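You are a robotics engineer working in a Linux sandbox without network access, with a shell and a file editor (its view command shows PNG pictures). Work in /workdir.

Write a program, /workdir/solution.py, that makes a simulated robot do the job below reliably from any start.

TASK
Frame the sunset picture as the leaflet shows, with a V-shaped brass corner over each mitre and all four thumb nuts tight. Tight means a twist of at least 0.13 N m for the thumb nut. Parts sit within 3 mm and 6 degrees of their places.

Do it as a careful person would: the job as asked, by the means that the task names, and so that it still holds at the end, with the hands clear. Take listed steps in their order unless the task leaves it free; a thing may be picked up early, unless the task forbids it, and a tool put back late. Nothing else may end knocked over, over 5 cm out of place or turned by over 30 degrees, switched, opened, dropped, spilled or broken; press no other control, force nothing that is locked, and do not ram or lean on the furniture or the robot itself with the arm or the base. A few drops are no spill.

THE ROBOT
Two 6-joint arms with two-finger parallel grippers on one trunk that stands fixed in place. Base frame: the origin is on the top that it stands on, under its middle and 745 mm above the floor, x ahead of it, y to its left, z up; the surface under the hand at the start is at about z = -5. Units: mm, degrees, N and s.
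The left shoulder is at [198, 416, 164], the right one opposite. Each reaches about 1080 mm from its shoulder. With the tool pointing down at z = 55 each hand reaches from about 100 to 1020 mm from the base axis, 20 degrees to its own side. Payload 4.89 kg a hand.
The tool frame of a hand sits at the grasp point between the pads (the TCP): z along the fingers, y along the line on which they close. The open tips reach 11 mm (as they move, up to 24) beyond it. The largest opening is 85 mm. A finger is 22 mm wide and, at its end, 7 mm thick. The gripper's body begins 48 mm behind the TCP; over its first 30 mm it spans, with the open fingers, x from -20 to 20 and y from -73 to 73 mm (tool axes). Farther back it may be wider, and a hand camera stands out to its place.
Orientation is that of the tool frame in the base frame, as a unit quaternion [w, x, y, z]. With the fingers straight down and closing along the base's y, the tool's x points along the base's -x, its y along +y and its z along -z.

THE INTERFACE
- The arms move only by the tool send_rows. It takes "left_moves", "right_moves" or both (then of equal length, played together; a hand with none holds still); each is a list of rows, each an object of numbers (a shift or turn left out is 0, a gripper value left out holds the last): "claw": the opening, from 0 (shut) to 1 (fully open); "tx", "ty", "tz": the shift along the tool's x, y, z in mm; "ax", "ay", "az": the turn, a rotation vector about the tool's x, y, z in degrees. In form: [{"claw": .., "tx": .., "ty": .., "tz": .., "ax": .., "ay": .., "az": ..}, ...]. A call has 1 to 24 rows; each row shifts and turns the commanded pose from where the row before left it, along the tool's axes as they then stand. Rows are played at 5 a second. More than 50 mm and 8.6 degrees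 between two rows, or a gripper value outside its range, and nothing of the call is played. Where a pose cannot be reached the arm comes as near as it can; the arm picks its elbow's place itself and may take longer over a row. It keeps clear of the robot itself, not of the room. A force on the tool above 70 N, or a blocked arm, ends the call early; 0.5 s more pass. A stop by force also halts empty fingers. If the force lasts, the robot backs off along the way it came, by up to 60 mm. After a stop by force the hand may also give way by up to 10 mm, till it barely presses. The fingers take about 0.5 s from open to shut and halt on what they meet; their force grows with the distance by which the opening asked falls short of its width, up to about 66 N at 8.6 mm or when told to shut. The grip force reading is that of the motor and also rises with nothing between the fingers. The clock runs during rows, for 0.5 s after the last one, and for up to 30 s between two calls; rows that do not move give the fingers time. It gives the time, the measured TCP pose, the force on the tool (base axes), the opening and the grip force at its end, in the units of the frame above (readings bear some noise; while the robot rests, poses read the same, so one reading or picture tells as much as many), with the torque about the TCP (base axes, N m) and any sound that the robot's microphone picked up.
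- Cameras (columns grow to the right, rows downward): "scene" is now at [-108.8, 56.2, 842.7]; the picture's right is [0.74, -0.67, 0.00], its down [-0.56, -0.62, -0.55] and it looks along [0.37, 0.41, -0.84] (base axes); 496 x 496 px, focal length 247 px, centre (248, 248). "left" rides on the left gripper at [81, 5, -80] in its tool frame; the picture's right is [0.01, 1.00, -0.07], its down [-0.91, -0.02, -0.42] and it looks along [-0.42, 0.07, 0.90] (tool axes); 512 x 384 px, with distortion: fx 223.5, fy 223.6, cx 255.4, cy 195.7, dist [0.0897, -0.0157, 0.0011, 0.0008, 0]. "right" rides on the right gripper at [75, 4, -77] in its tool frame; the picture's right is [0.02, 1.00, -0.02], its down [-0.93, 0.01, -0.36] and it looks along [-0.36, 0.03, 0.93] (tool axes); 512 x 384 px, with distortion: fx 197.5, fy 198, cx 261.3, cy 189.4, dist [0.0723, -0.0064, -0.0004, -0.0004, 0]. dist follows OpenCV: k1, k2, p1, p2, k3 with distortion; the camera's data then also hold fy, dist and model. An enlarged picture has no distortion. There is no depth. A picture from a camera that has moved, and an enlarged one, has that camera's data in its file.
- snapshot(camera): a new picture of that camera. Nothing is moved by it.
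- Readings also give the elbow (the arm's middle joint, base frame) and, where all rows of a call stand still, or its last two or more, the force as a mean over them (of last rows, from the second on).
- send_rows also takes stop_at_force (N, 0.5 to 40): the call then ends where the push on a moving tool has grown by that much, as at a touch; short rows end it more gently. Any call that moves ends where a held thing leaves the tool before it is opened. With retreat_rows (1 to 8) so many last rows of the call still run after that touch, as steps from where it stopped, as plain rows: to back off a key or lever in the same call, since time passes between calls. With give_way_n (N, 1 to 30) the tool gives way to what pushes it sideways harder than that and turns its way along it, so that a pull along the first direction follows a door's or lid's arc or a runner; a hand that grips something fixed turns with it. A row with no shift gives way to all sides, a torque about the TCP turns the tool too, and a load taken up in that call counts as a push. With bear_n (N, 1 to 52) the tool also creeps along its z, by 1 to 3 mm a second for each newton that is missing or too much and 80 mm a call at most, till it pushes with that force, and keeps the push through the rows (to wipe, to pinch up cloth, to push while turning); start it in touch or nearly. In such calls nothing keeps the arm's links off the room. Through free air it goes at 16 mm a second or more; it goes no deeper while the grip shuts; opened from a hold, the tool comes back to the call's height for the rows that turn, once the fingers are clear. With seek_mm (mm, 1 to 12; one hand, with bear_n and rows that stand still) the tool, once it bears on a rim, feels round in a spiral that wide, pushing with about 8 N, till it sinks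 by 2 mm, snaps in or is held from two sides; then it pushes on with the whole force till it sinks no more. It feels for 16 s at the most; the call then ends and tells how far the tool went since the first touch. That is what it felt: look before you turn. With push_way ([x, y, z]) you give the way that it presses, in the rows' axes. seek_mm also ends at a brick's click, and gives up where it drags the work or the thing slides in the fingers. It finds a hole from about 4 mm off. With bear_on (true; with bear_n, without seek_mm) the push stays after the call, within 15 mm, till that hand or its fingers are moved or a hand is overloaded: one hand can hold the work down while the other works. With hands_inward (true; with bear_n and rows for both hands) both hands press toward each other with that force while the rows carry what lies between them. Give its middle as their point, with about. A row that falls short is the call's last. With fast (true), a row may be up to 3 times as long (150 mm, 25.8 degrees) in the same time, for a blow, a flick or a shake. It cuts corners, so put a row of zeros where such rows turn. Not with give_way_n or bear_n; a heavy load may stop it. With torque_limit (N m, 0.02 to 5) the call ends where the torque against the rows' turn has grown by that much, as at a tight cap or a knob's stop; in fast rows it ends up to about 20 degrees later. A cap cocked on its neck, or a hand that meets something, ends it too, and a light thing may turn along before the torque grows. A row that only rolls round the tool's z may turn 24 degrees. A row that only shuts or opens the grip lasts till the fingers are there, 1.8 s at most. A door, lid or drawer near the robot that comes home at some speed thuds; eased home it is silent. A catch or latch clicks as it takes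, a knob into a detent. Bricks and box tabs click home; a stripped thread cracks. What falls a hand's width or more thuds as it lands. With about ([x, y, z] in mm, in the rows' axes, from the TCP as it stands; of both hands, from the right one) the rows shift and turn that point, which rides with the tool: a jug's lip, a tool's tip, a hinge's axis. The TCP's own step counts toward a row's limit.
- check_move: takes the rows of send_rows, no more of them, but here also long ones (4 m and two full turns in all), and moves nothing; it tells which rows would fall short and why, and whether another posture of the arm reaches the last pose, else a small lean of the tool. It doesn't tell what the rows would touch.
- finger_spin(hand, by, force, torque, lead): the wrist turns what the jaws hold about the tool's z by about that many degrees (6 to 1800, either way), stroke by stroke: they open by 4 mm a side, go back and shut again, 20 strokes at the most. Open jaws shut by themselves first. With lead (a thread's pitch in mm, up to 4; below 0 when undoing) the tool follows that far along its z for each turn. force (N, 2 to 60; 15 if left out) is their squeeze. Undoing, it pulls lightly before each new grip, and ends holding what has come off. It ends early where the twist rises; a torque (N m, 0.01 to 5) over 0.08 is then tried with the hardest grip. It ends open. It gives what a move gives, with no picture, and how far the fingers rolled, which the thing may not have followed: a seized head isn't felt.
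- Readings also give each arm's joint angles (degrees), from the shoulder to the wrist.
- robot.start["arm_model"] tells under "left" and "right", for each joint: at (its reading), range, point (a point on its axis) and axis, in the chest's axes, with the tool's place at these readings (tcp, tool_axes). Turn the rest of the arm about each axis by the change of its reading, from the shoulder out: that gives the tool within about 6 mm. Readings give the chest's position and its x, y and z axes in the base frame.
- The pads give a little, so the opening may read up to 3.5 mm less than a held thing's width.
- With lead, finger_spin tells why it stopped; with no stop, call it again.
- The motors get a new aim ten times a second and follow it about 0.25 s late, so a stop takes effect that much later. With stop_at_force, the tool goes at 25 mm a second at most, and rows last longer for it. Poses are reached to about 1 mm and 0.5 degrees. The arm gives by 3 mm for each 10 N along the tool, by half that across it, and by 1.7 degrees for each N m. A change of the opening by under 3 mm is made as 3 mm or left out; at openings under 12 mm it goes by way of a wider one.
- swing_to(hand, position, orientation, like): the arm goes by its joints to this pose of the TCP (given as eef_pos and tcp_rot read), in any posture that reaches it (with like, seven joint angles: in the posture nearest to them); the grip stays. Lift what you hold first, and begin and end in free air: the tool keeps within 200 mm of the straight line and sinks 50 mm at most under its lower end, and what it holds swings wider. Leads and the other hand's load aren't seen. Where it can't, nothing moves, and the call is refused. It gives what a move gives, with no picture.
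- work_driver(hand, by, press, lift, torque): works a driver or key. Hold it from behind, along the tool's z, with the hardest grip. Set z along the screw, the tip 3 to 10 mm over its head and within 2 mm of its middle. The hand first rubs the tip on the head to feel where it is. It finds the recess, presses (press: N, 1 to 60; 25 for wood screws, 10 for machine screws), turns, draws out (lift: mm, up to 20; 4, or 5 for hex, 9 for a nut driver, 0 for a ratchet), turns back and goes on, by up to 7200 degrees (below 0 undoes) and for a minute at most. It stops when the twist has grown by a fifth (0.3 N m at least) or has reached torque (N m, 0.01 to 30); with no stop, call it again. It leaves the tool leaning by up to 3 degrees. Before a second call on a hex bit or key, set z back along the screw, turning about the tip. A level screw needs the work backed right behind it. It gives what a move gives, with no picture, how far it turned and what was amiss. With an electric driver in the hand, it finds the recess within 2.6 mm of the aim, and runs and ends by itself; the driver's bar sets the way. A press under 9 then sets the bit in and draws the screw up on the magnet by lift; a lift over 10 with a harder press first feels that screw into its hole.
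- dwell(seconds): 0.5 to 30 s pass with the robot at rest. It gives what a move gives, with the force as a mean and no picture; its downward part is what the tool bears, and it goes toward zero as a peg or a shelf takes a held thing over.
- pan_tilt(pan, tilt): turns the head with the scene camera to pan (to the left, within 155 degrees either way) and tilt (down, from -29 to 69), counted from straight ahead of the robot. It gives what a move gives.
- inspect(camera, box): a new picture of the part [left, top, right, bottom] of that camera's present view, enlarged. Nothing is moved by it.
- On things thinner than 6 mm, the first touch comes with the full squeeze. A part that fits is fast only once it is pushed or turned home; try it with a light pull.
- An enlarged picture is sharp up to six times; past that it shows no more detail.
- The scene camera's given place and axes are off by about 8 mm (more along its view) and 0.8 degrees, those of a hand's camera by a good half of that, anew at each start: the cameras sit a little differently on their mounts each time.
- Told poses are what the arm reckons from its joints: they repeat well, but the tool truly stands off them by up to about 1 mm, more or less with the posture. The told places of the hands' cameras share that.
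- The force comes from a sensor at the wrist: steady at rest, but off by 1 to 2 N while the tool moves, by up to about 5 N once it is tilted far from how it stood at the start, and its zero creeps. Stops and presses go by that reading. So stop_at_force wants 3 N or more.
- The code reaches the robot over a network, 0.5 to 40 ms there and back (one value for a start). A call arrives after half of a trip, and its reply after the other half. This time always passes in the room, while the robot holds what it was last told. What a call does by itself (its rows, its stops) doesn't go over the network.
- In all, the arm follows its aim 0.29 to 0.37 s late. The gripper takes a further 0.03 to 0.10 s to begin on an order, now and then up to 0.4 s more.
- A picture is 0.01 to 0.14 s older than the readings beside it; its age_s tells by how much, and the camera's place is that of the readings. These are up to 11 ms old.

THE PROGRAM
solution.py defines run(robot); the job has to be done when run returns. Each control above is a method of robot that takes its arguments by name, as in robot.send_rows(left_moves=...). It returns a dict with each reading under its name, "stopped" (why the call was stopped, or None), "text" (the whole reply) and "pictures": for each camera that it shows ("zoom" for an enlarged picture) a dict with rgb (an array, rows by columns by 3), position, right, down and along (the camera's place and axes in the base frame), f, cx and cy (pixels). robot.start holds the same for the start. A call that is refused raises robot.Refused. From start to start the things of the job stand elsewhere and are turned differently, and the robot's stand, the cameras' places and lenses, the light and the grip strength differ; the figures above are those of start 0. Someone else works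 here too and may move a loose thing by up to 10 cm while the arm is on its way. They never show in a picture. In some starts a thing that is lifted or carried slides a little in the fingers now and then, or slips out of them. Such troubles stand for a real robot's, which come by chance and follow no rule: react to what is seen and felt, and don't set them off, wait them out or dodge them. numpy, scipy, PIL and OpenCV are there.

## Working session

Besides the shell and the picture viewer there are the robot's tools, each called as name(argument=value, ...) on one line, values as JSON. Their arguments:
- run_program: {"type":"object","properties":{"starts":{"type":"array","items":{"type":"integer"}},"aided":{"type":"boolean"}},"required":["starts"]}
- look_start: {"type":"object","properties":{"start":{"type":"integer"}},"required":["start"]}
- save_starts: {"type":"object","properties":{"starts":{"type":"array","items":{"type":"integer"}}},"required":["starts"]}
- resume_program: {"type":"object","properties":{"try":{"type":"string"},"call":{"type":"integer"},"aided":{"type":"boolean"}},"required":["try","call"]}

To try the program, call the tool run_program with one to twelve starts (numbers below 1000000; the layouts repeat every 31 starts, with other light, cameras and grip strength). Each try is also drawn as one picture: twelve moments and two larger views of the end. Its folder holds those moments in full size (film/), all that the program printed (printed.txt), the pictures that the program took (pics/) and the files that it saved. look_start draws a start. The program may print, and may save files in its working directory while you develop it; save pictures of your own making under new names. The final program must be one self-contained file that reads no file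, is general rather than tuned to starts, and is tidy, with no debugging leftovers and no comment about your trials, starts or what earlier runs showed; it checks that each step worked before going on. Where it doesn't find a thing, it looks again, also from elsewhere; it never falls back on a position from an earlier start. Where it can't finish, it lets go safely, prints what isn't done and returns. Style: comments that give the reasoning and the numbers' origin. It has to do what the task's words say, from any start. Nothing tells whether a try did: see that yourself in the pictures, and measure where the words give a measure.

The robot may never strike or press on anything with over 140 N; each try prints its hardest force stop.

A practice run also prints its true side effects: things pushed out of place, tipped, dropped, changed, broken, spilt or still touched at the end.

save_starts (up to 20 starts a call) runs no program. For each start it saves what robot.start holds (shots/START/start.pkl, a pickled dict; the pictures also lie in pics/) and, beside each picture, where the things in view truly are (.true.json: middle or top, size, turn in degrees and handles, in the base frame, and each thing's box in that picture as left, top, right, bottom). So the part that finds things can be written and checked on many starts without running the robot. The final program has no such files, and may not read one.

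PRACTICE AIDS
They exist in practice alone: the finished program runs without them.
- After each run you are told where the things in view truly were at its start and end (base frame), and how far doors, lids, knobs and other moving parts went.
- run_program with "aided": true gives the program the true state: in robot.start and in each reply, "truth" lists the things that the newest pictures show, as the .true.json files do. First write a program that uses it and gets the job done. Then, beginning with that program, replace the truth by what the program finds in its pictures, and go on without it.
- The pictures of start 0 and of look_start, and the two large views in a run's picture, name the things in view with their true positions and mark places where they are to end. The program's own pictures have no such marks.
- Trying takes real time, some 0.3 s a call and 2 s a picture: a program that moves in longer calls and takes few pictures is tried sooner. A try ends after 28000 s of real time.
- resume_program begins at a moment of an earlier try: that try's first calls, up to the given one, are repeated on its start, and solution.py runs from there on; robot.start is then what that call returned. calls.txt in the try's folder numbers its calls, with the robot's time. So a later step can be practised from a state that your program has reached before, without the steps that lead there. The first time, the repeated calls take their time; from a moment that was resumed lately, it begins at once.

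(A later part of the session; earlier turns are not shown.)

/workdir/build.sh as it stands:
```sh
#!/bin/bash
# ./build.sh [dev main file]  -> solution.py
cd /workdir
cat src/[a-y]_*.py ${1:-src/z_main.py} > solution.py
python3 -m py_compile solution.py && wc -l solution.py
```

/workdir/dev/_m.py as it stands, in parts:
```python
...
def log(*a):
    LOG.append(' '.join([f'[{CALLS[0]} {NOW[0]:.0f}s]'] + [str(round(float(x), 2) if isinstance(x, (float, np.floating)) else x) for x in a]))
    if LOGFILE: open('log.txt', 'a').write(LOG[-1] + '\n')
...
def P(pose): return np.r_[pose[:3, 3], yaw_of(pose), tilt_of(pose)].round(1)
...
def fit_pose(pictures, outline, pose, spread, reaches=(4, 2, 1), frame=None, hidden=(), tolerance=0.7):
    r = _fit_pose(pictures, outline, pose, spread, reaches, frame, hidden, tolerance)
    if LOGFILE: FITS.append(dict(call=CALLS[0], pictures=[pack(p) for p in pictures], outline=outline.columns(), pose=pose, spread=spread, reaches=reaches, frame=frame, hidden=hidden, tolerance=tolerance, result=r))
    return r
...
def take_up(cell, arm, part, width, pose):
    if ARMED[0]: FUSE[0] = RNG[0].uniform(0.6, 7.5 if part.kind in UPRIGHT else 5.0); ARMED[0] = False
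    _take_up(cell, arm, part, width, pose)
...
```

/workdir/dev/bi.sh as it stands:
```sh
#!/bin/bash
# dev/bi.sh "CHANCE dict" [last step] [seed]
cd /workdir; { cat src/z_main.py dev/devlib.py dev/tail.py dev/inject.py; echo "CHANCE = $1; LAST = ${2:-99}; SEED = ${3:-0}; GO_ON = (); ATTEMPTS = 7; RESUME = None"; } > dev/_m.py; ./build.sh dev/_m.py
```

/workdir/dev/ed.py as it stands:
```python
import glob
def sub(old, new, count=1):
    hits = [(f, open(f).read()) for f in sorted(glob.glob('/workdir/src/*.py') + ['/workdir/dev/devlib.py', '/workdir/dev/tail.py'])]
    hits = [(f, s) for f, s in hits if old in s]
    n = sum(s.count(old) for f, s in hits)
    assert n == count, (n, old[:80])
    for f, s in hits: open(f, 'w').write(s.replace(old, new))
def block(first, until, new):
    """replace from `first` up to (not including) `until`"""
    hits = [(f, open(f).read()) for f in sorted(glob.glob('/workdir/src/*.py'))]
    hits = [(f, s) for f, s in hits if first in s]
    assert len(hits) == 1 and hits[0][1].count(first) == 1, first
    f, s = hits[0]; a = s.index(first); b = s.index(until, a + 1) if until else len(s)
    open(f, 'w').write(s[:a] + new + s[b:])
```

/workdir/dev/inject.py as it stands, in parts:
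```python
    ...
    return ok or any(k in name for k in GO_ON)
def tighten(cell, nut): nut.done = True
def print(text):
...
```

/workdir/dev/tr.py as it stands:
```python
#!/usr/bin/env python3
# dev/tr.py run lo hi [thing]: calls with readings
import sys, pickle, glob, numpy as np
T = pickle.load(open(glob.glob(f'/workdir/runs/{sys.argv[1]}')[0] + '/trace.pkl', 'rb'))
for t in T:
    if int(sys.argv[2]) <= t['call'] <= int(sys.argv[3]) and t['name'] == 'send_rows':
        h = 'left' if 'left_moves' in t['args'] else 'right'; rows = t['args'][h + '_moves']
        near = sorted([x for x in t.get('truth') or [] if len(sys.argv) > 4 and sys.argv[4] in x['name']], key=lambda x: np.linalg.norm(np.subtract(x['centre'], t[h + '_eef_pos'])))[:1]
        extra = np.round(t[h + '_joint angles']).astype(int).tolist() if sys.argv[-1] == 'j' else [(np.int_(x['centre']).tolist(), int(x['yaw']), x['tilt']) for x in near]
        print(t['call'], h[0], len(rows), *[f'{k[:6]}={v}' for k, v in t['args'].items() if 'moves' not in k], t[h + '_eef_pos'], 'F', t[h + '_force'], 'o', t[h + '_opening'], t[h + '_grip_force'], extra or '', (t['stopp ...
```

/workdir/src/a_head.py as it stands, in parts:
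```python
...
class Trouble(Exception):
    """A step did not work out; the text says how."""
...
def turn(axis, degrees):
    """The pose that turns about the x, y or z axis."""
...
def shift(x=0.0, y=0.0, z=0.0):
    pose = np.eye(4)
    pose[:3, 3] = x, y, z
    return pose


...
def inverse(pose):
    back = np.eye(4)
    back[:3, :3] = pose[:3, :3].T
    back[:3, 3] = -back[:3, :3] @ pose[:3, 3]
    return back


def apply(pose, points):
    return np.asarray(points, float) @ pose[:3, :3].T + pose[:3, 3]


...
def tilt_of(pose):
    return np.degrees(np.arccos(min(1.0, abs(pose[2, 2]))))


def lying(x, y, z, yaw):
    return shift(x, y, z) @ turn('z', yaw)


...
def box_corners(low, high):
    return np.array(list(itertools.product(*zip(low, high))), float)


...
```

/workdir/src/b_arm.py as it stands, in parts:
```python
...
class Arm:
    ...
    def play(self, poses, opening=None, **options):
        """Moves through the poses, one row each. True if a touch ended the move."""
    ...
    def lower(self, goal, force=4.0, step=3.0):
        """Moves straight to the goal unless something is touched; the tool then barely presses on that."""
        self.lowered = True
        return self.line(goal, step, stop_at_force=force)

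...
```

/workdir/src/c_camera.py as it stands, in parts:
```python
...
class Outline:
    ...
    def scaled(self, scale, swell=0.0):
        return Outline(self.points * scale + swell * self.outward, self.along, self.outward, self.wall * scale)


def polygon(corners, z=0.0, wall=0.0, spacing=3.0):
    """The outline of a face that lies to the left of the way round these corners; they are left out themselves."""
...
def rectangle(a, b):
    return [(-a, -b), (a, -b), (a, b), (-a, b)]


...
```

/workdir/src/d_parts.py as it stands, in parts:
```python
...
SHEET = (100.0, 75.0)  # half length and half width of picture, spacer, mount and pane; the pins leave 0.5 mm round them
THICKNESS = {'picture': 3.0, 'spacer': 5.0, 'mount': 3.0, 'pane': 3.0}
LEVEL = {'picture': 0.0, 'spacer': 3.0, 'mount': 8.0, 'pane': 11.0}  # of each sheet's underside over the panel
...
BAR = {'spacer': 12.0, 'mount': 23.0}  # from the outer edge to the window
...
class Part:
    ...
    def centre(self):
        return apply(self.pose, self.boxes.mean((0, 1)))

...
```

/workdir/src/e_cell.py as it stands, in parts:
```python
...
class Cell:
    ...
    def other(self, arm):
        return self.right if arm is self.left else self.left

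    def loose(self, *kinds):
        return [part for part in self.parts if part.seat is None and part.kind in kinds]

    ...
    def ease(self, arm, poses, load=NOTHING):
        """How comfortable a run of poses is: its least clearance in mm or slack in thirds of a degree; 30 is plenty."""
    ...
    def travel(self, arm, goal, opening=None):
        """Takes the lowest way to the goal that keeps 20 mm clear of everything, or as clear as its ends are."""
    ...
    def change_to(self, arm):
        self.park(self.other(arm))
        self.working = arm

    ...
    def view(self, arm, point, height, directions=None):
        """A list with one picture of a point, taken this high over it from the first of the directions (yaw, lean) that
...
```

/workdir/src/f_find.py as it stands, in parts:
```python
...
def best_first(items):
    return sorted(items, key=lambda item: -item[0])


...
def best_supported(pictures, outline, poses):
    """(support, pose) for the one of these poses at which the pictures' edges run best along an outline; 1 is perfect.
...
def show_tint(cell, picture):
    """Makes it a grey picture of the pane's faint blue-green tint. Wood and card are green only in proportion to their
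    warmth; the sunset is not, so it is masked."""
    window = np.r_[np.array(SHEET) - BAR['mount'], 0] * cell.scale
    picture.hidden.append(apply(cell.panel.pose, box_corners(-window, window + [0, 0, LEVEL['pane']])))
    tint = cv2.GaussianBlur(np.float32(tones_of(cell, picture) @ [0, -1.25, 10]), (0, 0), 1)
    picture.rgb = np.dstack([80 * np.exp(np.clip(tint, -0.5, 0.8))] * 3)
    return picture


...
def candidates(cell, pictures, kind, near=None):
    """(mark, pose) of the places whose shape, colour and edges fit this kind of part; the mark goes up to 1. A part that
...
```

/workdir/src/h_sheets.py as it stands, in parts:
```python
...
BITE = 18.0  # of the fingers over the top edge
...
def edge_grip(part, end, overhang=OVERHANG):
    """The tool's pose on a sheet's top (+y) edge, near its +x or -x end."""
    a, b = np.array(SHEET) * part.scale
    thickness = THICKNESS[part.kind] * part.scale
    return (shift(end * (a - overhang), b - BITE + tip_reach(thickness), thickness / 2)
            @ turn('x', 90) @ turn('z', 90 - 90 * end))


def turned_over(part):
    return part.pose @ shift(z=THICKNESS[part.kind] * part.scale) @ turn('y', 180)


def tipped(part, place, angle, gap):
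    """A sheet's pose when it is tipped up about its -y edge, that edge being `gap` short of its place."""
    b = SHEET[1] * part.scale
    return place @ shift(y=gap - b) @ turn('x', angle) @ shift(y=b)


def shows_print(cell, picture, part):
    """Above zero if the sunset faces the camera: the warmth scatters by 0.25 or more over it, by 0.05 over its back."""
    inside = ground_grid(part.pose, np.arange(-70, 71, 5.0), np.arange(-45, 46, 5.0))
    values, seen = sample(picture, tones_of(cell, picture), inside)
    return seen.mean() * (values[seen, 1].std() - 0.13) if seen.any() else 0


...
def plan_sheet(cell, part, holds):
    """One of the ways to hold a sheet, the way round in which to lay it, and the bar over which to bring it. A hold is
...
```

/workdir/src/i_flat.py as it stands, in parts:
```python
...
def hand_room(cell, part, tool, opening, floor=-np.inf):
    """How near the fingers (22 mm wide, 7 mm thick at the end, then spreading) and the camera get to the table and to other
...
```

```bash
cd /workdir && cat > src/l_sheetfall.py <<'E'

# ---------------------------------------------------------------------------------------------------------------------
# A picture or pane that has fallen, or rides on the pins, mostly has an edge in the air. The lower finger goes under
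# that and tips the sheet up till both fingers can shut on it.

def find_fallen_sheet(cell, kind):
    """The sheet as it lies near where it was lost, or None if it may be standing in the rack."""
    last = (cell.loose(kind) or [Part(kind, shift(*cell.slot) @ turn('x', 90), cell.scale)])[0]
    part, pictures = Part(kind, lying(*last.centre[:2], cell.table, 50 * cell.attempt), cell.scale), []
    window = polygon(rectangle(*np.array(SHEET) - BAR['mount'])[::-1], THICKNESS['mount']).scaled(cell.scale)
    cell.astray.add(kind)
    for height, aside in ((400, (90, 0, 0)), (260, (0, 60, 0))):
        for side in (-1, 1):
            for picture in cell.view(cell.left, apply(part.pose, side * np.array(aside)), height):
                pictures.append(show_tint(cell, picture) if kind == 'pane' else picture)
        marks = [(0.45, part.pose)]
        for _, pose in candidates(cell, pictures, kind, part.centre)[:20]:
            pose, share = fit_pose(pictures, part.outline, pose, [5] * 6, (8, 5, 3, 2), tolerance=1.2)
            outer, inner = (best_supported(pictures, outline, [pose])[0] for outline in (part.outline, window))
            marks.append(((share + outer) / 2 - 0.7 * inner, pose))  # the mount is of the same size, but has a window
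        mark, part.pose = best_first(marks)[0]
        log('fallen', kind, P(part.pose), mark)
    if mark < 0.55:  # sheets reach 0.65 or more, look-alikes 0.47
        if last.stands:
            return None
        raise Trouble(f'the {kind} is not in sight')
    if kind == 'picture' and sum(shows_print(cell, picture, part) for picture in pictures) < 0:
        part.pose = turned_over(part)
    cell.parts = [other for other in cell.parts if other.kind != kind] + [part]
    return part


def scoop_up(cell, part):
    """Takes a lying sheet by a long edge. Returns the end, the tool's offset, the seat and the bar for laying it."""
    opening, holds = 50.0, []

    def tools_for(pose, end, offset, slant):
        upper = pose if pose[2, 2] > 0 else turned_over(Part(part.kind, pose, part.scale))
        tool = tipped(part, upper, slant, 0) @ inverse(upper) @ pose @ edge_grip(part, end) @ offset
        return functools.partial(finger_under, part, upper, tool, opening)

    faces = [part.pose] + [turned_over(part)] * (part.kind == 'pane')
    for face, yaw, end, slant in itertools.product(faces, (0, 180), (1, -1), (20, 28, 38, 50)):
        pose = face @ turn('z', yaw)
        for bite, aside in itertools.product(np.arange(BITE, 5, -2), (0, 10, -10)):  # 5 mm would not hold the pane
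            tool_at = tools_for(pose, end, shift(x=aside), slant)
            if min(hand_room(cell, part, tool_at(0, gap, bite), opening) for gap in (0, 12, 24)) > 0.5:
                tools = [tool_at(0, 0, bite), tool_at(0, 24, bite), shift(z=40) @ tool_at(slant - 8, 0, bite)]
                cost = (BITE - bite) / 2 + (90 - tilt_of(tools[0])) / 3  # the edge may slide off a steep pad
                holds += [(cell.ease(arm, tools), cost, arm, pose, end, shift(x=aside), slant, bite) for arm in cell.arms]
                break
    (arm, part.pose, end, offset, slant, bite), seat, bar = plan_sheet(cell, part, holds)
    tool_at = tools_for(part.pose, end, offset, slant)
    outside = tool_at(0, bite + 6, bite)
    cell.change_to(arm)
    cell.travel(arm, shift(z=40) @ outside, opening)
    if arm.lower(outside, force=3):
        bite -= (arm.pose[2, 3] + 0.5 - outside[2, 3]) / np.sin(np.radians(slant))
    log('scoop', arm.name, end, slant, tilt_of(arm.pose), bite)
    if bite < 4:
        raise Trouble(f'there is no room for a finger under the {part.kind}')
    # Shutting, the lower finger tips it by the last 9 degrees.
    arm.play([tool_at(0, gap, bite) for gap in np.linspace(bite + 6, -3, 9)]
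             + [tool_at(angle, -3, bite) for angle in range(slant - 8)], stop_at_force=15)
    offset = offset @ shift(z=bite - BITE)
    width = THICKNESS[part.kind] * part.scale + 2  # the pins may hold it askew in the fingers
    take_up(cell, arm, part, width, arm.aim @ inverse(edge_grip(part, end) @ offset))
    return end, offset, seat, bar
E
python3 - <<'E'
exec(open('/workdir/dev/ed.py').read())
sub("""    window = np.r_[np.array(SHEET) - BAR['mount'], 0] * cell.scale
    picture.hidden.append(apply(cell.panel.pose, box_corners(-window, window + [0, 0, LEVEL['pane']])))""",
"""    sky = np.r_[np.array(SHEET) - BAR['mount'] - 12, THICKNESS['picture']] * cell.scale
    picture.hidden.append(apply(cell.panel.pose, box_corners(-sky, sky)))""")
sub("warmth; the sunset is not, so it is masked.", "warmth; the yellow sky is not, so it is masked.")
E
sed -n '/STEP 6/,$p' runs/044_start338/log.txt | sed -n 1,30p | cut -c1-170;  sed -n '/scoop left -1 20/,$p' runs/044_start334/log.txt | sed -n 1,12p | cut -c1-170; python3 dev/tr.py 044_start334 122 133 picture; python3 dev/tr.py 044_start338 224 236 pane
```

```text
[195 349s] STEP 6 the pane
[198 354s] rack [383.6 668.   -3.1 174.1   0. ] 0.49
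[198 354s] plans [(16, 1, (), -1), (16, 1, (), -1), (15, 1, (), 1)] 16
[201 363s] grip pane 2.9 2.92
[203 366s] DROPPED pane [428.  665.5 219.8 -13.6   0.2]
[203 366s] Trouble with the pane: dropped.
[210 373s] fallen pane [566.5 605.3  -4.1  85.8   3.8] 0.51
[216 386s] fallen pane [705.4 538.2   5.1  84.7   3.6] 0.4
[219 396s] rack [383.6 668.   -3.1 174.1   0. ] 0.57
[219 396s] plans [(16, 1, (), -1), (16, 1, (), -1), (15, 1, (), 1)] 16
[222 403s] grip pane 2.9 2.92
[227 412s] panel [ 0.01 -0.1  -0.03] 0.98
[228 412s] peaks [] [] 1.64 4.45
[231 419s] foot short 3.08
[238 434s] touch 3.94 0
[241 440s] touch 4.34 0
[242 442s] Trouble with the pane: the pane does not lie flat on the panel.
[249 453s] fallen pane [203.6 250.5  32.3 165.8   7.9] 0.73
[255 467s] fallen pane [203.5 250.8  31.9 166.1   7.1] 0.77
[255 467s] plans [(2, 1, (30,), -1), (0, 1, (30,), -1), (0, 1, (30,), 1)] 28
[259 494s] scoop left 1 30 60.11 4.93
[262 502s] grip pane 2.5 2.92
[263 503s]    TEXT stopped in row 5 (left hand): the held thing left the tool; the commanded pose is now the measured one
[263 503s] Trouble with the pane: the left arm: stopped in row 5 (left hand): the held thing left the tool; the commanded pose is now the measured one.
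[272 516s] fallen pane [188.7 167.5  37.1 161.6  14.3] 0.92
[278 529s] fallen pane [188.6 167.3  36.9 161.7  14.6] 0.93
[278 529s] plans [(5, 1, (20,), -1), (3, 1, (20,), 1), (3, -1, (20,), 1)] 42
[281 553s] scoop left 1 20 55.96 16.61
[283 558s] grip pane 2.9 2.92
[288 567s] panel [-0.06  0.92  1.97] 0.25
[116 246s] scoop left -1 20 71.0 16.69
[118 250s] grip picture 3.2 3.22
[122 256s] panel [-0.31  0.19 -0.02] 0.97
[123 256s] peaks [54.5] [87.29] 2.66 87.29
[126 263s] foot short 5.93
[133 277s] touch 22.47 0
[136 282s] touch 11.27 0
[137 284s] Trouble with the picture: the picture does not lie flat on the panel.
[144 297s] fallen picture [306.9 166.9  32.   97.3  10.1] 0.65
[150 315s] fallen picture [306.9 166.9  32.   97.3  10.2] 0.76
[150 315s] plans [(3, 1, (30,), -1), (3, -1, (30,), -1), (3, 1, (30,), -1)] 27
[153 341s] scoop left -1 30 50.15 16.03
124 l 6 [343.5, 220.1, 198.1] F [1.5, -0.7, 0.5] o 3.2 46.1 [([297, 166, 125], -84, 55)] 
125 l 1 [344.6, 220.4, 190.3] F [2.0, -0.7, 1.0] o 3.2 45.8 [([298, 167, 118], -84, 55)] 
126 l 20 stop_a=3 [322.1, 217.6, 158.4] F [2.5, -0.7, 1.6] o 3.2 46.3 [([275, 164, 86], -84, 55)] row 16: the force on the tool changed by as m
127 l 3 [322.1, 217.6, 158.4] F [2.2, -0.6, 1.5] o 38.1 0.5 [([282, 164, 76], -83, 49)] 
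128 l 15 [373.0, 221.9, 57.8] F [2.0, -0.9, 1.4] o 38.1 0.1 [([305, 167, 33], -82, 12)] 
129 l 5 stop_a=3 [374.5, 222.2, 51.9] F [2.3, -0.6, 2.1] o 38.1 0.3 [([305, 167, 33], -82, 12)] row 5: the force on the tool changed by as mu
130 l 6 [383.9, 223.3, 52.6] F [1.8, -1.1, 1.9] o 38.1 0.2 [([306, 167, 33], -82, 10)] 
131 l 2 [412.3, 225.1, 93.4] F [1.9, -1.1, 0.7] o 38.1 0.0 [([306, 167, 33], -82, 10)] 
132 l 6 [334.4, 166.0, 80.3] F [0.0, 0.4, 0.4] o 0.0 41.3 [([306, 167, 33], -82, 10)] 
133 l 15 stop_a=3 [334.7, 165.8, 64.2] F [-0.5, 0.7, 1.7] o 0.0 40.9 [([306, 167, 33], -82, 10)] row 8: the force on the tool changed by as mu
224 l 24 [304.8, 318.1, 222.8] F [0.8, 0.3, -0.4] o 2.9 70.3 [([268, 315, 142], -176, 90)] 
225 l 3 [279.7, 299.6, 218.0] F [0.8, 0.5, -0.5] o 2.9 70.4 [([244, 307, 137], 168, 90)] 
226 l 1 [280.0, 299.8, 217.9] F [0.5, 0.5, -0.7] o 2.9 70.2 [([244, 307, 137], 169, 90)] 
229 l 6 [225.6, 205.3, 190.6] F [0.7, 0.2, -2.0] o 2.9 70.4 [([199, 258, 124], 167, 55)] 
230 l 1 [225.0, 204.4, 183.1] F [1.2, -0.3, -1.5] o 2.9 70.6 [([198, 257, 116], 167, 55)] 
231 l 20 stop_a=3 [229.5, 227.9, 148.3] F [1.0, -0.8, -2.1] o 2.9 70.0 [([202, 281, 81], 167, 55)] row 17: the force on the tool changed by as m
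232 l 3 [229.4, 227.7, 148.2] F [1.2, -0.5, -1.5] o 38.0 0.2 [([201, 274, 75], 170, 46)] 
233 l 15 [220.6, 181.5, 63.8] F [1.9, -0.4, 4.9] o 38.4 1.8 [([199, 255, 47], 168, 15)] 
234 l 5 stop_a=3 [220.5, 181.4, 63.3] F [1.0, -0.1, -1.9] o 38.0 0.0 [([203, 251, 40], 165, 9)] row 3: the force on the tool changed by as mu
235 l 6 [218.8, 172.2, 64.3] F [1.2, 0.2, -1.6] o 38.0 0.1 [([203, 251, 33], 166, 7)] 
236 l 2 [212.3, 143.8, 105.6] F [1.4, 0.1, -1.7] o 38.0 0.0 [([203, 251, 33], 166, 7)] 
```

```bash
cd /workdir && sed -i 's/^def tighten(cell, nut): nut.done = True/_tighten = tighten\ndef tighten(cell, nut):\n    if CHANCE.get("tighten"): return _tighten(cell, nut)\n    nut.done = True/' dev/inject.py && dev/bi.sh "dict(picture=.6,pane=.9,tighten=1)" 99 1
```

```text
2784 solution.py
```

run_program(starts=[331,332,333,334,335,336,337,338,339,340], aided=true)

```text
start 331: the program ran to its end; ended at 1715 s after 955 calls; force stops 0; side effects: none; picture: runs/045_start331/film.png
truly, at the start (base frame, mm): frame back panel middle [347.0, 299.0, 22.0], turned -86.0 degrees; sunset picture middle [326.0, 764.0, 80.0], turned 1.0 degrees; black spacer middle [307.0, 554.0, 10.0], turned -87.0 degrees; cream window mount middle [489.0, 581.0, 9.0], turned -82.0 degrees; clear pane middle [327.0, 719.0, 80.0], turned 1.0 degrees; long frame rail middle [249.0, 1.0, 9.0], turned 8.0 degrees; short frame rail middle [341.0, 127.0, 9.0], turned -174.0 degrees; long frame rail middle [157.0, -168.0, 9.0], turned 67.0 degrees; short frame rail middle [353.0, 67.0, 9.0], turned -6.0 degrees; brass corner middle [346.0, -88.0, 11.0], turned 78.0 degrees; brass corner middle [438.0, -89.0, 11.0], turned -89.0 degrees; brass corner middle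 [515.0, -87.0, 11.0], turned -108.0 degrees; brass corner middle [603.0, -79.0, 11.0], turned -81.0 degrees; thumb nut middle [484.0, 261.0, 4.0], turned -168.0 degrees; thumb nut middle [497.0, 371.0, 4.0], turned -100.0 degrees; framing leaflet middle [648.0, 223.0, 130.0], turned -88.0 degrees
truly, at the end (base frame, mm): frame back panel middle [366.0, 317.0, 22.0], turned -101.0 degrees; sunset picture middle [366.0, 317.0, 13.0], turned 79.0 degrees; cream window mount middle [367.0, 318.0, 21.0], turned 79.0 degrees; clear pane middle [366.0, 317.0, 24.0], turned -101.0 degrees; long frame rail middle [284.0, 332.0, 22.0], turned -101.0 degrees; short frame rail middle [386.0, 424.0, 22.0], turned 169.0 degrees; long frame rail middle [448.0, 303.0, 22.0], turned 79.0 degrees; short frame rail middle [347.0, 211.0, 22.0], turned -11.0 degrees; brass corner middle [410.0, 220.0, 35.0], turned 79.0 degrees; brass corner middle [443.0, 391.0, 35.0], turned 169.0 degrees; brass corner middle [321.0, 415.0, 36.0], turned -101.0 degrees; brass corner middle [289.0, 243.0, 35.0], turned -11.0 degrees; thumb nut middle [121.0, 335.0, 4.0], turned -13.0 degrees; thumb nut middle [269.0, 229.0, 44.0], turned 55.0 degrees
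truly, parts that move: light switch rocker turns from -7 (shut) to 7 (open) degrees: 7 at the start, 7 to 7 on the way, 7 at the end
[948] FAILED a thumb nut
[948] NOT DONE from step 19
end step 19 sim 1715 real 2217 cpu 295

start 332: the program ran to its end; ended at 598 s after 235 calls; force stops 0; side effects: fr picture on the floor; picture: runs/045_start332/film.png
truly, at the start (base frame, mm): frame back panel middle [280.0, 15.0, 16.0], turned -179.0 degrees; black spacer middle [422.0, 334.0, 0.0], turned -89.0 degrees; cream window mount middle [222.0, 320.0, 5.0], turned -86.0 degrees; long frame rail middle [327.0, -125.0, 2.0], turned 4.0 degrees; short frame rail middle [46.0, -231.0, 2.0], turned 112.0 degrees; long frame rail middle [350.0, -180.0, 2.0], turned -1.0 degrees; short frame rail middle [338.0, -293.0, 2.0], turned 3.0 degrees; brass corner middle [370.0, -393.0, 5.0], turned 106.0 degrees; brass corner middle [451.0, -370.0, 5.0], turned 110.0 degrees; brass corner middle [531.0, -339.0, 5.0], turned 95.0 degrees; brass corner middle [606.0, -320.0, 5.0], turned -70.0 degrees; thumb nut middle [387.0, 199.0, -2.0], turned -132.0 degrees; thumb nut middle [431.0, -55.0, -2.0], turned 30.0 degrees; thumb nut middle [480.0, -136.0, -2.0], turned -96.0 degrees; thumb nut middle [468.0, -306.0, -2.0], turned 7.0 degrees; framing leaflet middle [630.0, -57.0, 122.0], turned -87.0 degrees
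truly, at the end (base frame, mm): frame back panel middle [280.0, 15.0, 16.0], turned -179.0 degrees; sunset picture middle [552.0, 942.0, -655.0], turned 105.0 degrees; black spacer middle [422.0, 334.0, 0.0], turned -89.0 degrees; cream window mount middle [222.0, 320.0, 5.0], turned -86.0 degrees; clear pane middle [335.0, -34.0, 27.0], turned -111.0 degrees; long frame rail middle [327.0, -127.0, 2.0], turned 5.0 degrees; short frame rail middle [46.0, -231.0, 2.0], turned 112.0 degrees; long frame rail middle [350.0, -180.0, 2.0], turned -1.0 degrees; short frame rail middle [338.0, -293.0, 2.0], turned 3.0 degrees; brass corner middle [370.0, -393.0, 5.0], turned 106.0 degrees; thumb nut middle [387.0, 199.0, -2.0], turned -132.0 degrees; thumb nut middle [431.0, -55.0, -2.0], turned 30.0 degrees; thumb nut middle [480.0, -136.0, -2.0], turned -96.0 degrees; thumb nut middle [468.0, -306.0, -2.0], turned 7.0 degrees; light switch rocker middle [680.0, 369.0, 444.0], turned to 7.0 degrees (shut -7.0, open 7.0); mount rest middle [315.0, 329.0, -3.0], turned -83.0 degrees
truly, parts that move: door lever turns from 0 (shut) to 40 (open) degrees: -0 at the start, -0 to -0 on the way, -0 at the end; light switch rocker turns from -7 (shut) to 7 (open) degrees: 7 at the start, 7 to 7 on the way, 7 at the end
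[231] FAILED the picture
[231] NOT DONE from step 2
end step 2 sim 598 real 958 cpu 257

start 333: the program ran to its end; ended at 1443 s after 869 calls; force stops 0; side effects: none; picture: runs/045_start333/film.png
truly, at the start (base frame, mm): frame back panel middle [330.0, 78.0, 23.0], turned -85.0 degrees; black spacer middle [266.0, 336.0, 8.0], turned -88.0 degrees; cream window mount middle [462.0, 354.0, 12.0], turned -87.0 degrees; clear pane middle [340.0, 540.0, 78.0], turned -4.0 degrees; long frame rail middle [350.0, -81.0, 10.0], turned 8.0 degrees; short frame rail middle [279.0, -200.0, 10.0], turned -7.0 degrees; long frame rail middle [11.0, -214.0, 10.0], turned 53.0 degrees; short frame rail middle [280.0, -248.0, 10.0], turned -5.0 degrees; brass corner middle [267.0, -353.0, 13.0], turned -87.0 degrees; brass corner middle [351.0, -352.0, 13.0], turned -93.0 degrees; brass corner middle [426.0, -349.0, 13.0], turned 71.0 degrees; thumb nut middle [486.0, 34.0, 6.0], turned -98.0 degrees; thumb nut middle [401.0, -176.0, 6.0], turned -168.0 degrees; framing leaflet middle [615.0, -36.0, 135.0], turned -94.0 degrees; corner rest middle [307.0, -352.0, 5.0], turned -89.0 degrees; folded orange t-shirt middle [268.0, -576.0, 29.0]
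truly, at the end (base frame, mm): frame back panel middle [339.0, 80.0, 23.0], turned -89.0 degrees; sunset picture middle [339.0, 81.0, 14.0], turned 91.0 degrees; cream window mount middle [339.0, 80.0, 22.0], turned -89.0 degrees; clear pane middle [338.0, 80.0, 24.0], turned 91.0 degrees; long frame rail middle [260.0, 80.0, 23.0], turned -89.0 degrees; short frame rail middle [339.0, -22.0, 23.0], turned 1.0 degrees; long frame rail middle [417.0, 81.0, 23.0], turned 91.0 degrees; short frame rail middle [337.0, 183.0, 23.0], turned -179.0 degrees; brass corner middle [279.0, 163.0, 36.0], turned -89.0 degrees; brass corner middle [281.0, -3.0, 36.0], turned 0.0 degrees; brass corner middle [396.0, 164.0, 36.0], turned -179.0 degrees; brass corner middle [398.0, -1.0, 36.0], turned 91.0 degrees; thumb nut middle [415.0, -18.0, 44.0], turned -109.0 degrees; thumb nut middle [264.0, -20.0, 44.0], turned 109.0 degrees; thumb nut middle [413.0, 181.0, 44.0], turned 17.0 degrees
truly, parts that move: light switch rocker turns from -7 (shut) to 7 (open) degrees: 7 at the start, 7 to 7 on the way, 7 at the end
end step 19 sim 1443 real 2173 cpu 131

start 334: the program ran to its end; ended at 828 s after 352 calls; force stops 0; side effects: none; picture: runs/045_start334/film.png
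truly, at the start (base frame, mm): frame back panel middle [304.0, 164.0, 26.0], turned -85.0 degrees; sunset picture middle [285.0, 586.0, 87.0], turned 4.0 degrees; black spacer middle [234.0, 440.0, 9.0], turned -89.0 degrees; cream window mount middle [422.0, 441.0, 13.0], turned -88.0 degrees; clear pane middle [288.0, 635.0, 87.0], turned 4.0 degrees; long frame rail middle [337.0, 1.0, 12.0], turned 2.0 degrees; short frame rail middle [290.0, -116.0, 12.0], turned -3.0 degrees; long frame rail middle [352.0, -43.0, 12.0], turned 3.0 degrees; short frame rail middle [511.0, -136.0, 12.0], turned -180.0 degrees; brass corner middle [387.0, -226.0, 15.0], turned -106.0 degrees; brass corner middle [464.0, -226.0, 15.0], turned 73.0 degrees; brass corner middle [543.0, -237.0, 15.0], turned -89.0 degrees; brass corner middle [612.0, -240.0, 15.0], turned 57.0 degrees; thumb nut middle [447.0, 290.0, 7.0], turned -67.0 degrees; thumb nut middle [479.0, 89.0, 7.0], turned -120.0 degrees; thumb nut middle [503.0, 34.0, 7.0], turned 71.0 degrees
truly, at the end (base frame, mm): frame back panel middle [304.0, 164.0, 26.0], turned -85.0 degrees; sunset picture middle [304.0, 164.0, 16.0], turned -85.0 degrees; black spacer middle [305.0, 164.0, 20.0], turned -85.0 degrees; cream window mount middle [305.0, 164.0, 25.0], turned -85.0 degrees; clear pane middle [477.0, 364.0, 14.0], turned -140.0 degrees; long frame rail middle [337.0, 1.0, 12.0], turned 2.0 degrees; short frame rail middle [290.0, -116.0, 12.0], turned -3.0 degrees; long frame rail middle [352.0, -43.0, 12.0], turned 3.0 degrees; short frame rail middle [511.0, -136.0, 12.0], turned -180.0 degrees; brass corner middle [387.0, -226.0, 15.0], turned -106.0 degrees; brass corner middle [464.0, -226.0, 15.0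], turned 73.0 degrees; brass corner middle [543.0, -237.0, 15.0], turned -89.0 degrees; brass corner middle [612.0, -240.0, 15.0], turned 57.0 degrees; thumb nut middle [447.0, 290.0, 7.0], turned -67.0 degrees; thumb nut middle [479.0, 89.0, 7.0], turned -120.0 degrees; thumb nut middle [503.0, 34.0, 7.0], turned 71.0 degrees
[347] FAILED the pane
[347] NOT DONE from step 6
end step 6 sim 828 real 1231 cpu 296

start 335: the program ran to its end; ended at 1535 s after 917 calls; force stops 0; side effects: none; picture: runs/045_start335/film.png
truly, at the start (base frame, mm): frame back panel middle [232.0, -16.0, 24.0], turned -93.0 degrees; sunset picture middle [303.0, 415.0, 81.0], turned 180.0 degrees; black spacer middle [241.0, 271.0, 13.0], turned -87.0 degrees; cream window mount middle [421.0, 260.0, 12.0], turned -98.0 degrees; long frame rail middle [313.0, -176.0, 10.0], turned 6.0 degrees; short frame rail middle [405.0, -309.0, 10.0], turned 15.0 degrees; long frame rail middle [371.0, -223.0, 10.0], turned 3.0 degrees; short frame rail middle [6.0, -170.0, 10.0], turned -93.0 degrees; brass corner middle [263.0, -400.0, 13.0], turned 76.0 degrees; brass corner middle [339.0, -396.0, 13.0], turned 71.0 degrees; brass corner middle [416.0, -406.0, 13.0], turned 68.0 degrees; thumb nut middle [457.0, 76.0, 6.0], turned 15.0 degrees; thumb nut middle [394.0, 120.0, 6.0], turned 53.0 degrees; thumb nut middle [450.0, -117.0, 6.0], turned -2.0 degrees; thumb nut middle [517.0, 214.0, 6.0], turned 78.0 degrees; framing leaflet middle [616.0, -75.0, 129.0], turned -92.0 degrees
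truly, at the end (base frame, mm): frame back panel middle [231.0, -16.0, 24.0], turned -93.0 degrees; sunset picture middle [230.0, -17.0, 15.0], turned -93.0 degrees; cream window mount middle [231.0, -16.0, 23.0], turned -93.0 degrees; clear pane middle [231.0, -16.0, 26.0], turned 87.0 degrees; long frame rail middle [312.0, -22.0, 24.0], turned 87.0 degrees; short frame rail middle [224.0, -123.0, 24.0], turned -3.0 degrees; long frame rail middle [149.0, -12.0, 24.0], turned -93.0 degrees; short frame rail middle [237.0, 91.0, 24.0], turned 177.0 degrees; brass corner middle [297.0, 67.0, 37.0], turned 177.0 degrees; brass corner middle [287.0, -106.0, 37.0], turned 87.0 degrees; brass corner middle [164.0, -99.0, 37.0], turned -3.0 degrees; brass corner middle [175.0, 74.0, 37.0], turned -93.0 degrees; thumb nut middle [158.0, 92.0, 46.0], turned 8.0 degrees; thumb nut middle [146.0, -116.0, 46.0], turned 70.0 degrees; thumb nut middle [303.0, -125.0, 46.0], turned 8.0 degrees; thumb nut middle [316.0, 83.0, 46.0], turned 83.0 degrees
truly, parts that move: light switch rocker turns from -7 (shut) to 7 (open) degrees: 7 at the start, 7 to 7 on the way, 7 at the end
end step 19 sim 1535 real 2388 cpu 267

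start 336: the program ran to its end; ended at 1486 s after 900 calls; force stops 0; side effects: none; picture: runs/045_start336/film.png
truly, at the start (base frame, mm): frame back panel middle [221.0, 141.0, 19.0], turned 178.0 degrees; sunset picture middle [385.0, 528.0, 74.0], turned -6.0 degrees; black spacer middle [297.0, 370.0, 11.0], turned -93.0 degrees; cream window mount middle [480.0, 345.0, 8.0], turned -100.0 degrees; long frame rail middle [292.0, -255.0, 6.0], turned -12.0 degrees; short frame rail middle [339.0, -146.0, 6.0], turned -6.0 degrees; long frame rail middle [267.0, -84.0, 6.0], turned -10.0 degrees; short frame rail middle [255.0, -22.0, 6.0], turned 5.0 degrees; brass corner middle [179.0, -345.0, 9.0], turned -105.0 degrees; brass corner middle [267.0, -347.0, 9.0], turned -105.0 degrees; brass corner middle [345.0, -349.0, 9.0], turned 107.0 degrees; brass corner middle [427.0, -341.0, 9.0], turned -64.0 degrees; thumb nut middle [384.0, 175.0, 2.0], turned 18.0 degrees; thumb nut middle [463.0, -20.0, 2.0], turned 177.0 degrees; thumb nut middle [512.0, 100.0, 2.0], turned 119.0 degrees; thumb nut middle [445.0, -260.0, 2.0], turned -12.0 degrees
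truly, at the end (base frame, mm): frame back panel middle [220.0, 142.0, 19.0], turned 179.0 degrees; sunset picture middle [220.0, 142.0, 10.0], turned 179.0 degrees; cream window mount middle [220.0, 141.0, 18.0], turned -1.0 degrees; clear pane middle [220.0, 142.0, 21.0], turned -2.0 degrees; long frame rail middle [222.0, 221.0, 19.0], turned 179.0 degrees; short frame rail middle [323.0, 139.0, 19.0], turned 89.0 degrees; long frame rail middle [218.0, 63.0, 19.0], turned -1.0 degrees; short frame rail middle [118.0, 145.0, 19.0], turned -91.0 degrees; brass corner middle [139.0, 203.0, 32.0], turned -92.0 degrees; brass corner middle [302.0, 81.0, 32.0], turned 89.0 degrees; brass corner middle [304.0, 198.0, 32.0], turned 179.0 degrees; brass corner middle [135.0, 85.0, 32.0], turned -1.0 degrees; thumb nut middle [122.0, 220.0, 40.0], turned -53.0 degrees; thumb nut middle [317.0, 64.0, 40.0], turned 39.0 degrees; thumb nut middle [321.0, 215.0, 40.0], turned -17.0 degrees; thumb nut middle [118.0, 69.0, 40.0], turned -65.0 degrees
truly, parts that move: door lever turns from 0 (shut) to 40 (open) degrees: -0 at the start, -0 to -0 on the way, -0 at the end; light switch rocker turns from -7 (shut) to 7 (open) degrees: 7 at the start, 7 to 7 on the way, 7 at the end
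end step 19 sim 1486 real 2234 cpu 199

start 337: the program ran to its end; ended at 495 s after 190 calls; force stops 0; side effects: none; picture: runs/045_start337/film.png
truly, at the start (base frame, mm): frame back panel middle [340.0, 141.0, 24.0], turned -92.0 degrees; sunset picture middle [375.0, 596.0, 86.0], turned -5.0 degrees; black spacer middle [305.0, 403.0, 13.0], turned -93.0 degrees; cream window mount middle [495.0, 402.0, 12.0], turned -90.0 degrees; clear pane middle [371.0, 548.0, 86.0], turned -5.0 degrees; long frame rail middle [339.0, -29.0, 10.0], turned -6.0 degrees; short frame rail middle [307.0, -150.0, 10.0], turned -10.0 degrees; long frame rail middle [329.0, -95.0, 10.0], turned -7.0 degrees; short frame rail middle [47.0, -178.0, 10.0], turned 61.0 degrees; brass corner middle [198.0, -243.0, 12.0], turned 79.0 degrees; brass corner middle [275.0, -250.0, 12.0], turned 96.0 degrees; brass corner middle [357.0, -249.0, 12.0], turned 92.0 degrees; brass corner middle [439.0, -255.0, 12.0], turned -83.0 degrees; thumb nut middle [509.0, -19.0, 5.0], turned -178.0 degrees; thumb nut middle [493.0, -53.0, 5.0], turned 61.0 degrees; thumb nut middle [487.0, -109.0, 5.0], turned -21.0 degrees
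truly, at the end (base frame, mm): frame back panel middle [340.0, 141.0, 24.0], turned -93.0 degrees; sunset picture middle [234.0, 131.0, 79.0], turned -90.0 degrees; black spacer middle [305.0, 403.0, 13.0], turned -93.0 degrees; cream window mount middle [495.0, 402.0, 12.0], turned -90.0 degrees; long frame rail middle [339.0, -29.0, 10.0], turned -6.0 degrees; short frame rail middle [307.0, -150.0, 10.0], turned -10.0 degrees; long frame rail middle [329.0, -95.0, 10.0], turned -7.0 degrees; short frame rail middle [47.0, -178.0, 10.0], turned 61.0 degrees; brass corner middle [198.0, -243.0, 12.0], turned 79.0 degrees; brass corner middle [275.0, -250.0, 12.0], turned 96.0 degrees; brass corner middle [357.0, -249.0, 12.0], turned 92.0 degrees; brass corner middle [439.0, -255.0, 12.0], turned -83.0 degrees; thumb nut middle [165.0, -2.0, 5.0], turned 77.0 degrees; thumb nut middle [509.0, -19.0, 5.0], turned -178.0 degrees; thumb nut middle [493.0, -53.0, 5.0], turned 61.0 degrees; thumb nut middle [487.0, -109.0, 5.0], turned -21.0 degrees
[186] FAILED the picture
[186] NOT DONE from step 2
end step 2 sim 495 real 812 cpu 228

start 338: the program ran to its end; ended at 1513 s after 914 calls; force stops 0; side effects: none; picture: runs/045_start338/film.png
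truly, at the start (base frame, mm): frame back panel middle [272.0, 236.0, 20.0], turned -11.0 degrees; sunset picture middle [382.0, 646.0, 75.0], turned -6.0 degrees; black spacer middle [344.0, 482.0, 11.0], turned -98.0 degrees; cream window mount middle [531.0, 514.0, 10.0], turned -96.0 degrees; clear pane middle [386.0, 690.0, 75.0], turned -6.0 degrees; long frame rail middle [349.0, -42.0, 7.0], turned -5.0 degrees; short frame rail middle [300.0, 87.0, 7.0], turned -13.0 degrees; long frame rail middle [352.0, 11.0, 7.0], turned -2.0 degrees; short frame rail middle [246.0, -115.0, 7.0], turned -6.0 degrees; brass corner middle [115.0, -226.0, 10.0], turned 106.0 degrees; brass corner middle [191.0, -215.0, 10.0], turned -98.0 degrees; brass corner middle [274.0, -198.0, 10.0], turned 95.0 degrees; brass corner middle [357.0, -181.0, 10.0], turned 93.0 degrees; thumb nut middle [377.0, 362.0, 3.0], turned 133.0 degrees; thumb nut middle [492.0, -23.0, 3.0], turned 60.0 degrees; thumb nut middle [438.0, 184.0, 3.0], turned -124.0 degrees
truly, at the end (base frame, mm): frame back panel middle [295.0, 217.0, 20.0], turned -19.0 degrees; sunset picture middle [295.0, 217.0, 11.0], turned 161.0 degrees; cream window mount middle [295.0, 217.0, 19.0], turned 161.0 degrees; clear pane middle [295.0, 217.0, 22.0], turned 161.0 degrees; long frame rail middle [321.0, 292.0, 20.0], turned 161.0 degrees; short frame rail middle [393.0, 183.0, 20.0], turned 71.0 degrees; long frame rail middle [270.0, 142.0, 20.0], turned -19.0 degrees; short frame rail middle [197.0, 251.0, 20.0], turned -109.0 degrees; brass corner middle [394.0, 246.0, 33.0], turned 161.0 degrees; brass corner middle [355.0, 134.0, 33.0], turned 71.0 degrees; brass corner middle [197.0, 188.0, 33.0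], turned -19.0 degrees; brass corner middle [236.0, 300.0, 33.0], turned -109.0 degrees; thumb nut middle [225.0, 322.0, 41.0], turned 82.0 degrees
truly, parts that move: light switch rocker turns from -7 (shut) to 7 (open) degrees: 7 at the start, 7 to 7 on the way, 7 at the end; door lever turns from 0 (shut) to 40 (open) degrees: -0 at the start, -0 to -0 on the way, -0 at the end
end step 19 sim 1513 real 2222 cpu 128

start 339: the program ran to its end; ended at 1434 s after 877 calls; force stops 0; side effects: none; picture: runs/045_start339/film.png
truly, at the start (base frame, mm): frame back panel middle [242.0, 21.0, 21.0], turned 174.0 degrees; sunset picture middle [379.0, 433.0, 77.0], turned 173.0 degrees; black spacer middle [457.0, 275.0, 11.0], turned 80.0 degrees; cream window mount middle [287.0, 273.0, 10.0], turned 94.0 degrees; long frame rail middle [462.0, -493.0, 8.0], turned -22.0 degrees; short frame rail middle [334.0, -176.0, 8.0], turned 2.0 degrees; long frame rail middle [315.0, -311.0, 8.0], turned 171.0 degrees; short frame rail middle [311.0, -241.0, 8.0], turned 179.0 degrees; brass corner middle [244.0, -377.0, 10.0], turned -93.0 degrees; brass corner middle [330.0, -388.0, 10.0], turned -95.0 degrees; brass corner middle [403.0, -402.0, 10.0], turned -81.0 degrees; thumb nut middle [436.0, 19.0, 4.0], turned 106.0 degrees; thumb nut middle [482.0, 88.0, 4.0], turned 103.0 degrees; thumb nut middle [423.0, 55.0, 4.0], turned 45.0 degrees; framing leaflet middle [633.0, -109.0, 129.0], turned -97.0 degrees; corner rest middle [287.0, -383.0, 3.0], turned -98.0 degrees
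truly, at the end (base frame, mm): frame back panel middle [241.0, 19.0, 21.0], turned 173.0 degrees; sunset picture middle [241.0, 19.0, 12.0], turned -7.0 degrees; cream window mount middle [241.0, 19.0, 20.0], turned -7.0 degrees; clear pane middle [241.0, 19.0, 22.0], turned -7.0 degrees; long frame rail middle [232.0, -61.0, 21.0], turned -6.0 degrees; short frame rail middle [137.0, 31.0, 21.0], turned -96.0 degrees; long frame rail middle [250.0, 98.0, 21.0], turned 173.0 degrees; short frame rail middle [345.0, 7.0, 21.0], turned 84.0 degrees; brass corner middle [151.0, -31.0, 34.0], turned -7.0 degrees; brass corner middle [164.0, 87.0, 34.0], turned -98.0 degrees; brass corner middle [331.0, 69.0, 34.0], turned 173.0 degrees; brass corner middle [317.0, -50.0, 34.0], turned 85.0 degrees; thumb nut middle [149.0, 107.0, 42.0], turned -66.0 degrees; thumb nut middle [350.0, 84.0, 42.0], turned -108.0 degrees; thumb nut middle [131.0, -46.0, 42.0], turned -172.0 degrees; thumb nut middle [333.0, -69.0, 42.0], turned -5.0 degrees
truly, parts that move: light switch rocker turns from -7 (shut) to 7 (open) degrees: 7 at the start, 7 to 7 on the way, 7 at the end; door lever turns from 0 (shut) to 40 (open) degrees: -0 at the start, -0 to -0 on the way, -0 at the end
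end step 19 sim 1434 real 2217 cpu 156

start 340: the program ran to its end; ended at 1361 s after 876 calls; force stops 0; side effects: none; picture: runs/045_start340/film.png
truly, at the start (base frame, mm): frame back panel middle [328.0, 44.0, 22.0], turned -81.0 degrees; black spacer middle [205.0, 278.0, 13.0], turned -90.0 degrees; cream window mount middle [392.0, 315.0, 12.0], turned -100.0 degrees; long frame rail middle [371.0, -252.0, 9.0], turned 6.0 degrees; short frame rail middle [354.0, -156.0, 9.0], turned 5.0 degrees; long frame rail middle [410.0, -200.0, 9.0], turned 3.0 degrees; short frame rail middle [423.0, -327.0, 9.0], turned 1.0 degrees; brass corner middle [306.0, -396.0, 12.0], turned -79.0 degrees; brass corner middle [395.0, -400.0, 12.0], turned -83.0 degrees; brass corner middle [474.0, -391.0, 12.0], turned -88.0 degrees; thumb nut middle [451.0, 182.0, 5.0], turned 43.0 degrees; thumb nut middle [479.0, -103.0, 5.0], turned -18.0 degrees; framing leaflet middle [644.0, -9.0, 134.0], turned -84.0 degrees; corner rest middle [353.0, -399.0, 4.0], turned -87.0 degrees; folded orange t-shirt middle [422.0, -659.0, 28.0]; folded orange t-shirt middle [420.0, -650.0, 8.0]
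truly, at the end (base frame, mm): frame back panel middle [328.0, 44.0, 22.0], turned -82.0 degrees; sunset picture middle [328.0, 44.0, 13.0], turned 98.0 degrees; cream window mount middle [328.0, 45.0, 21.0], turned -82.0 degrees; clear pane middle [328.0, 45.0, 24.0], turned 98.0 degrees; long frame rail middle [249.0, 33.0, 22.0], turned -82.0 degrees; short frame rail middle [313.0, 148.0, 22.0], turned -172.0 degrees; long frame rail middle [407.0, 56.0, 22.0], turned 99.0 degrees; short frame rail middle [343.0, -59.0, 22.0], turned 8.0 degrees; brass corner middle [281.0, -47.0, 35.0], turned 8.0 degrees; brass corner middle [256.0, 119.0, 35.0], turned -82.0 degrees; brass corner middle [374.0, 137.0, 35.0], turned -172.0 degrees; brass corner middle [400.0, -30.0, 35.0], turned 99.0 degrees; thumb nut middle [237.0, 134.0, 43.0], turned 160.0 degrees; thumb nut middle [389.0, 156.0, 43.0], turned 61.0 degrees; thumb nut middle [267.0, -67.0, 43.0], turned -151.0 degrees; thumb nut middle [419.0, -45.0, 43.0], turned 12.0 degrees
truly, parts that move: door lever turns from 0 (shut) to 40 (open) degrees: -0 at the start, -0 to -0 on the way, -0 at the end
end step 19 sim 1361 real 2161 cpu 121
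```

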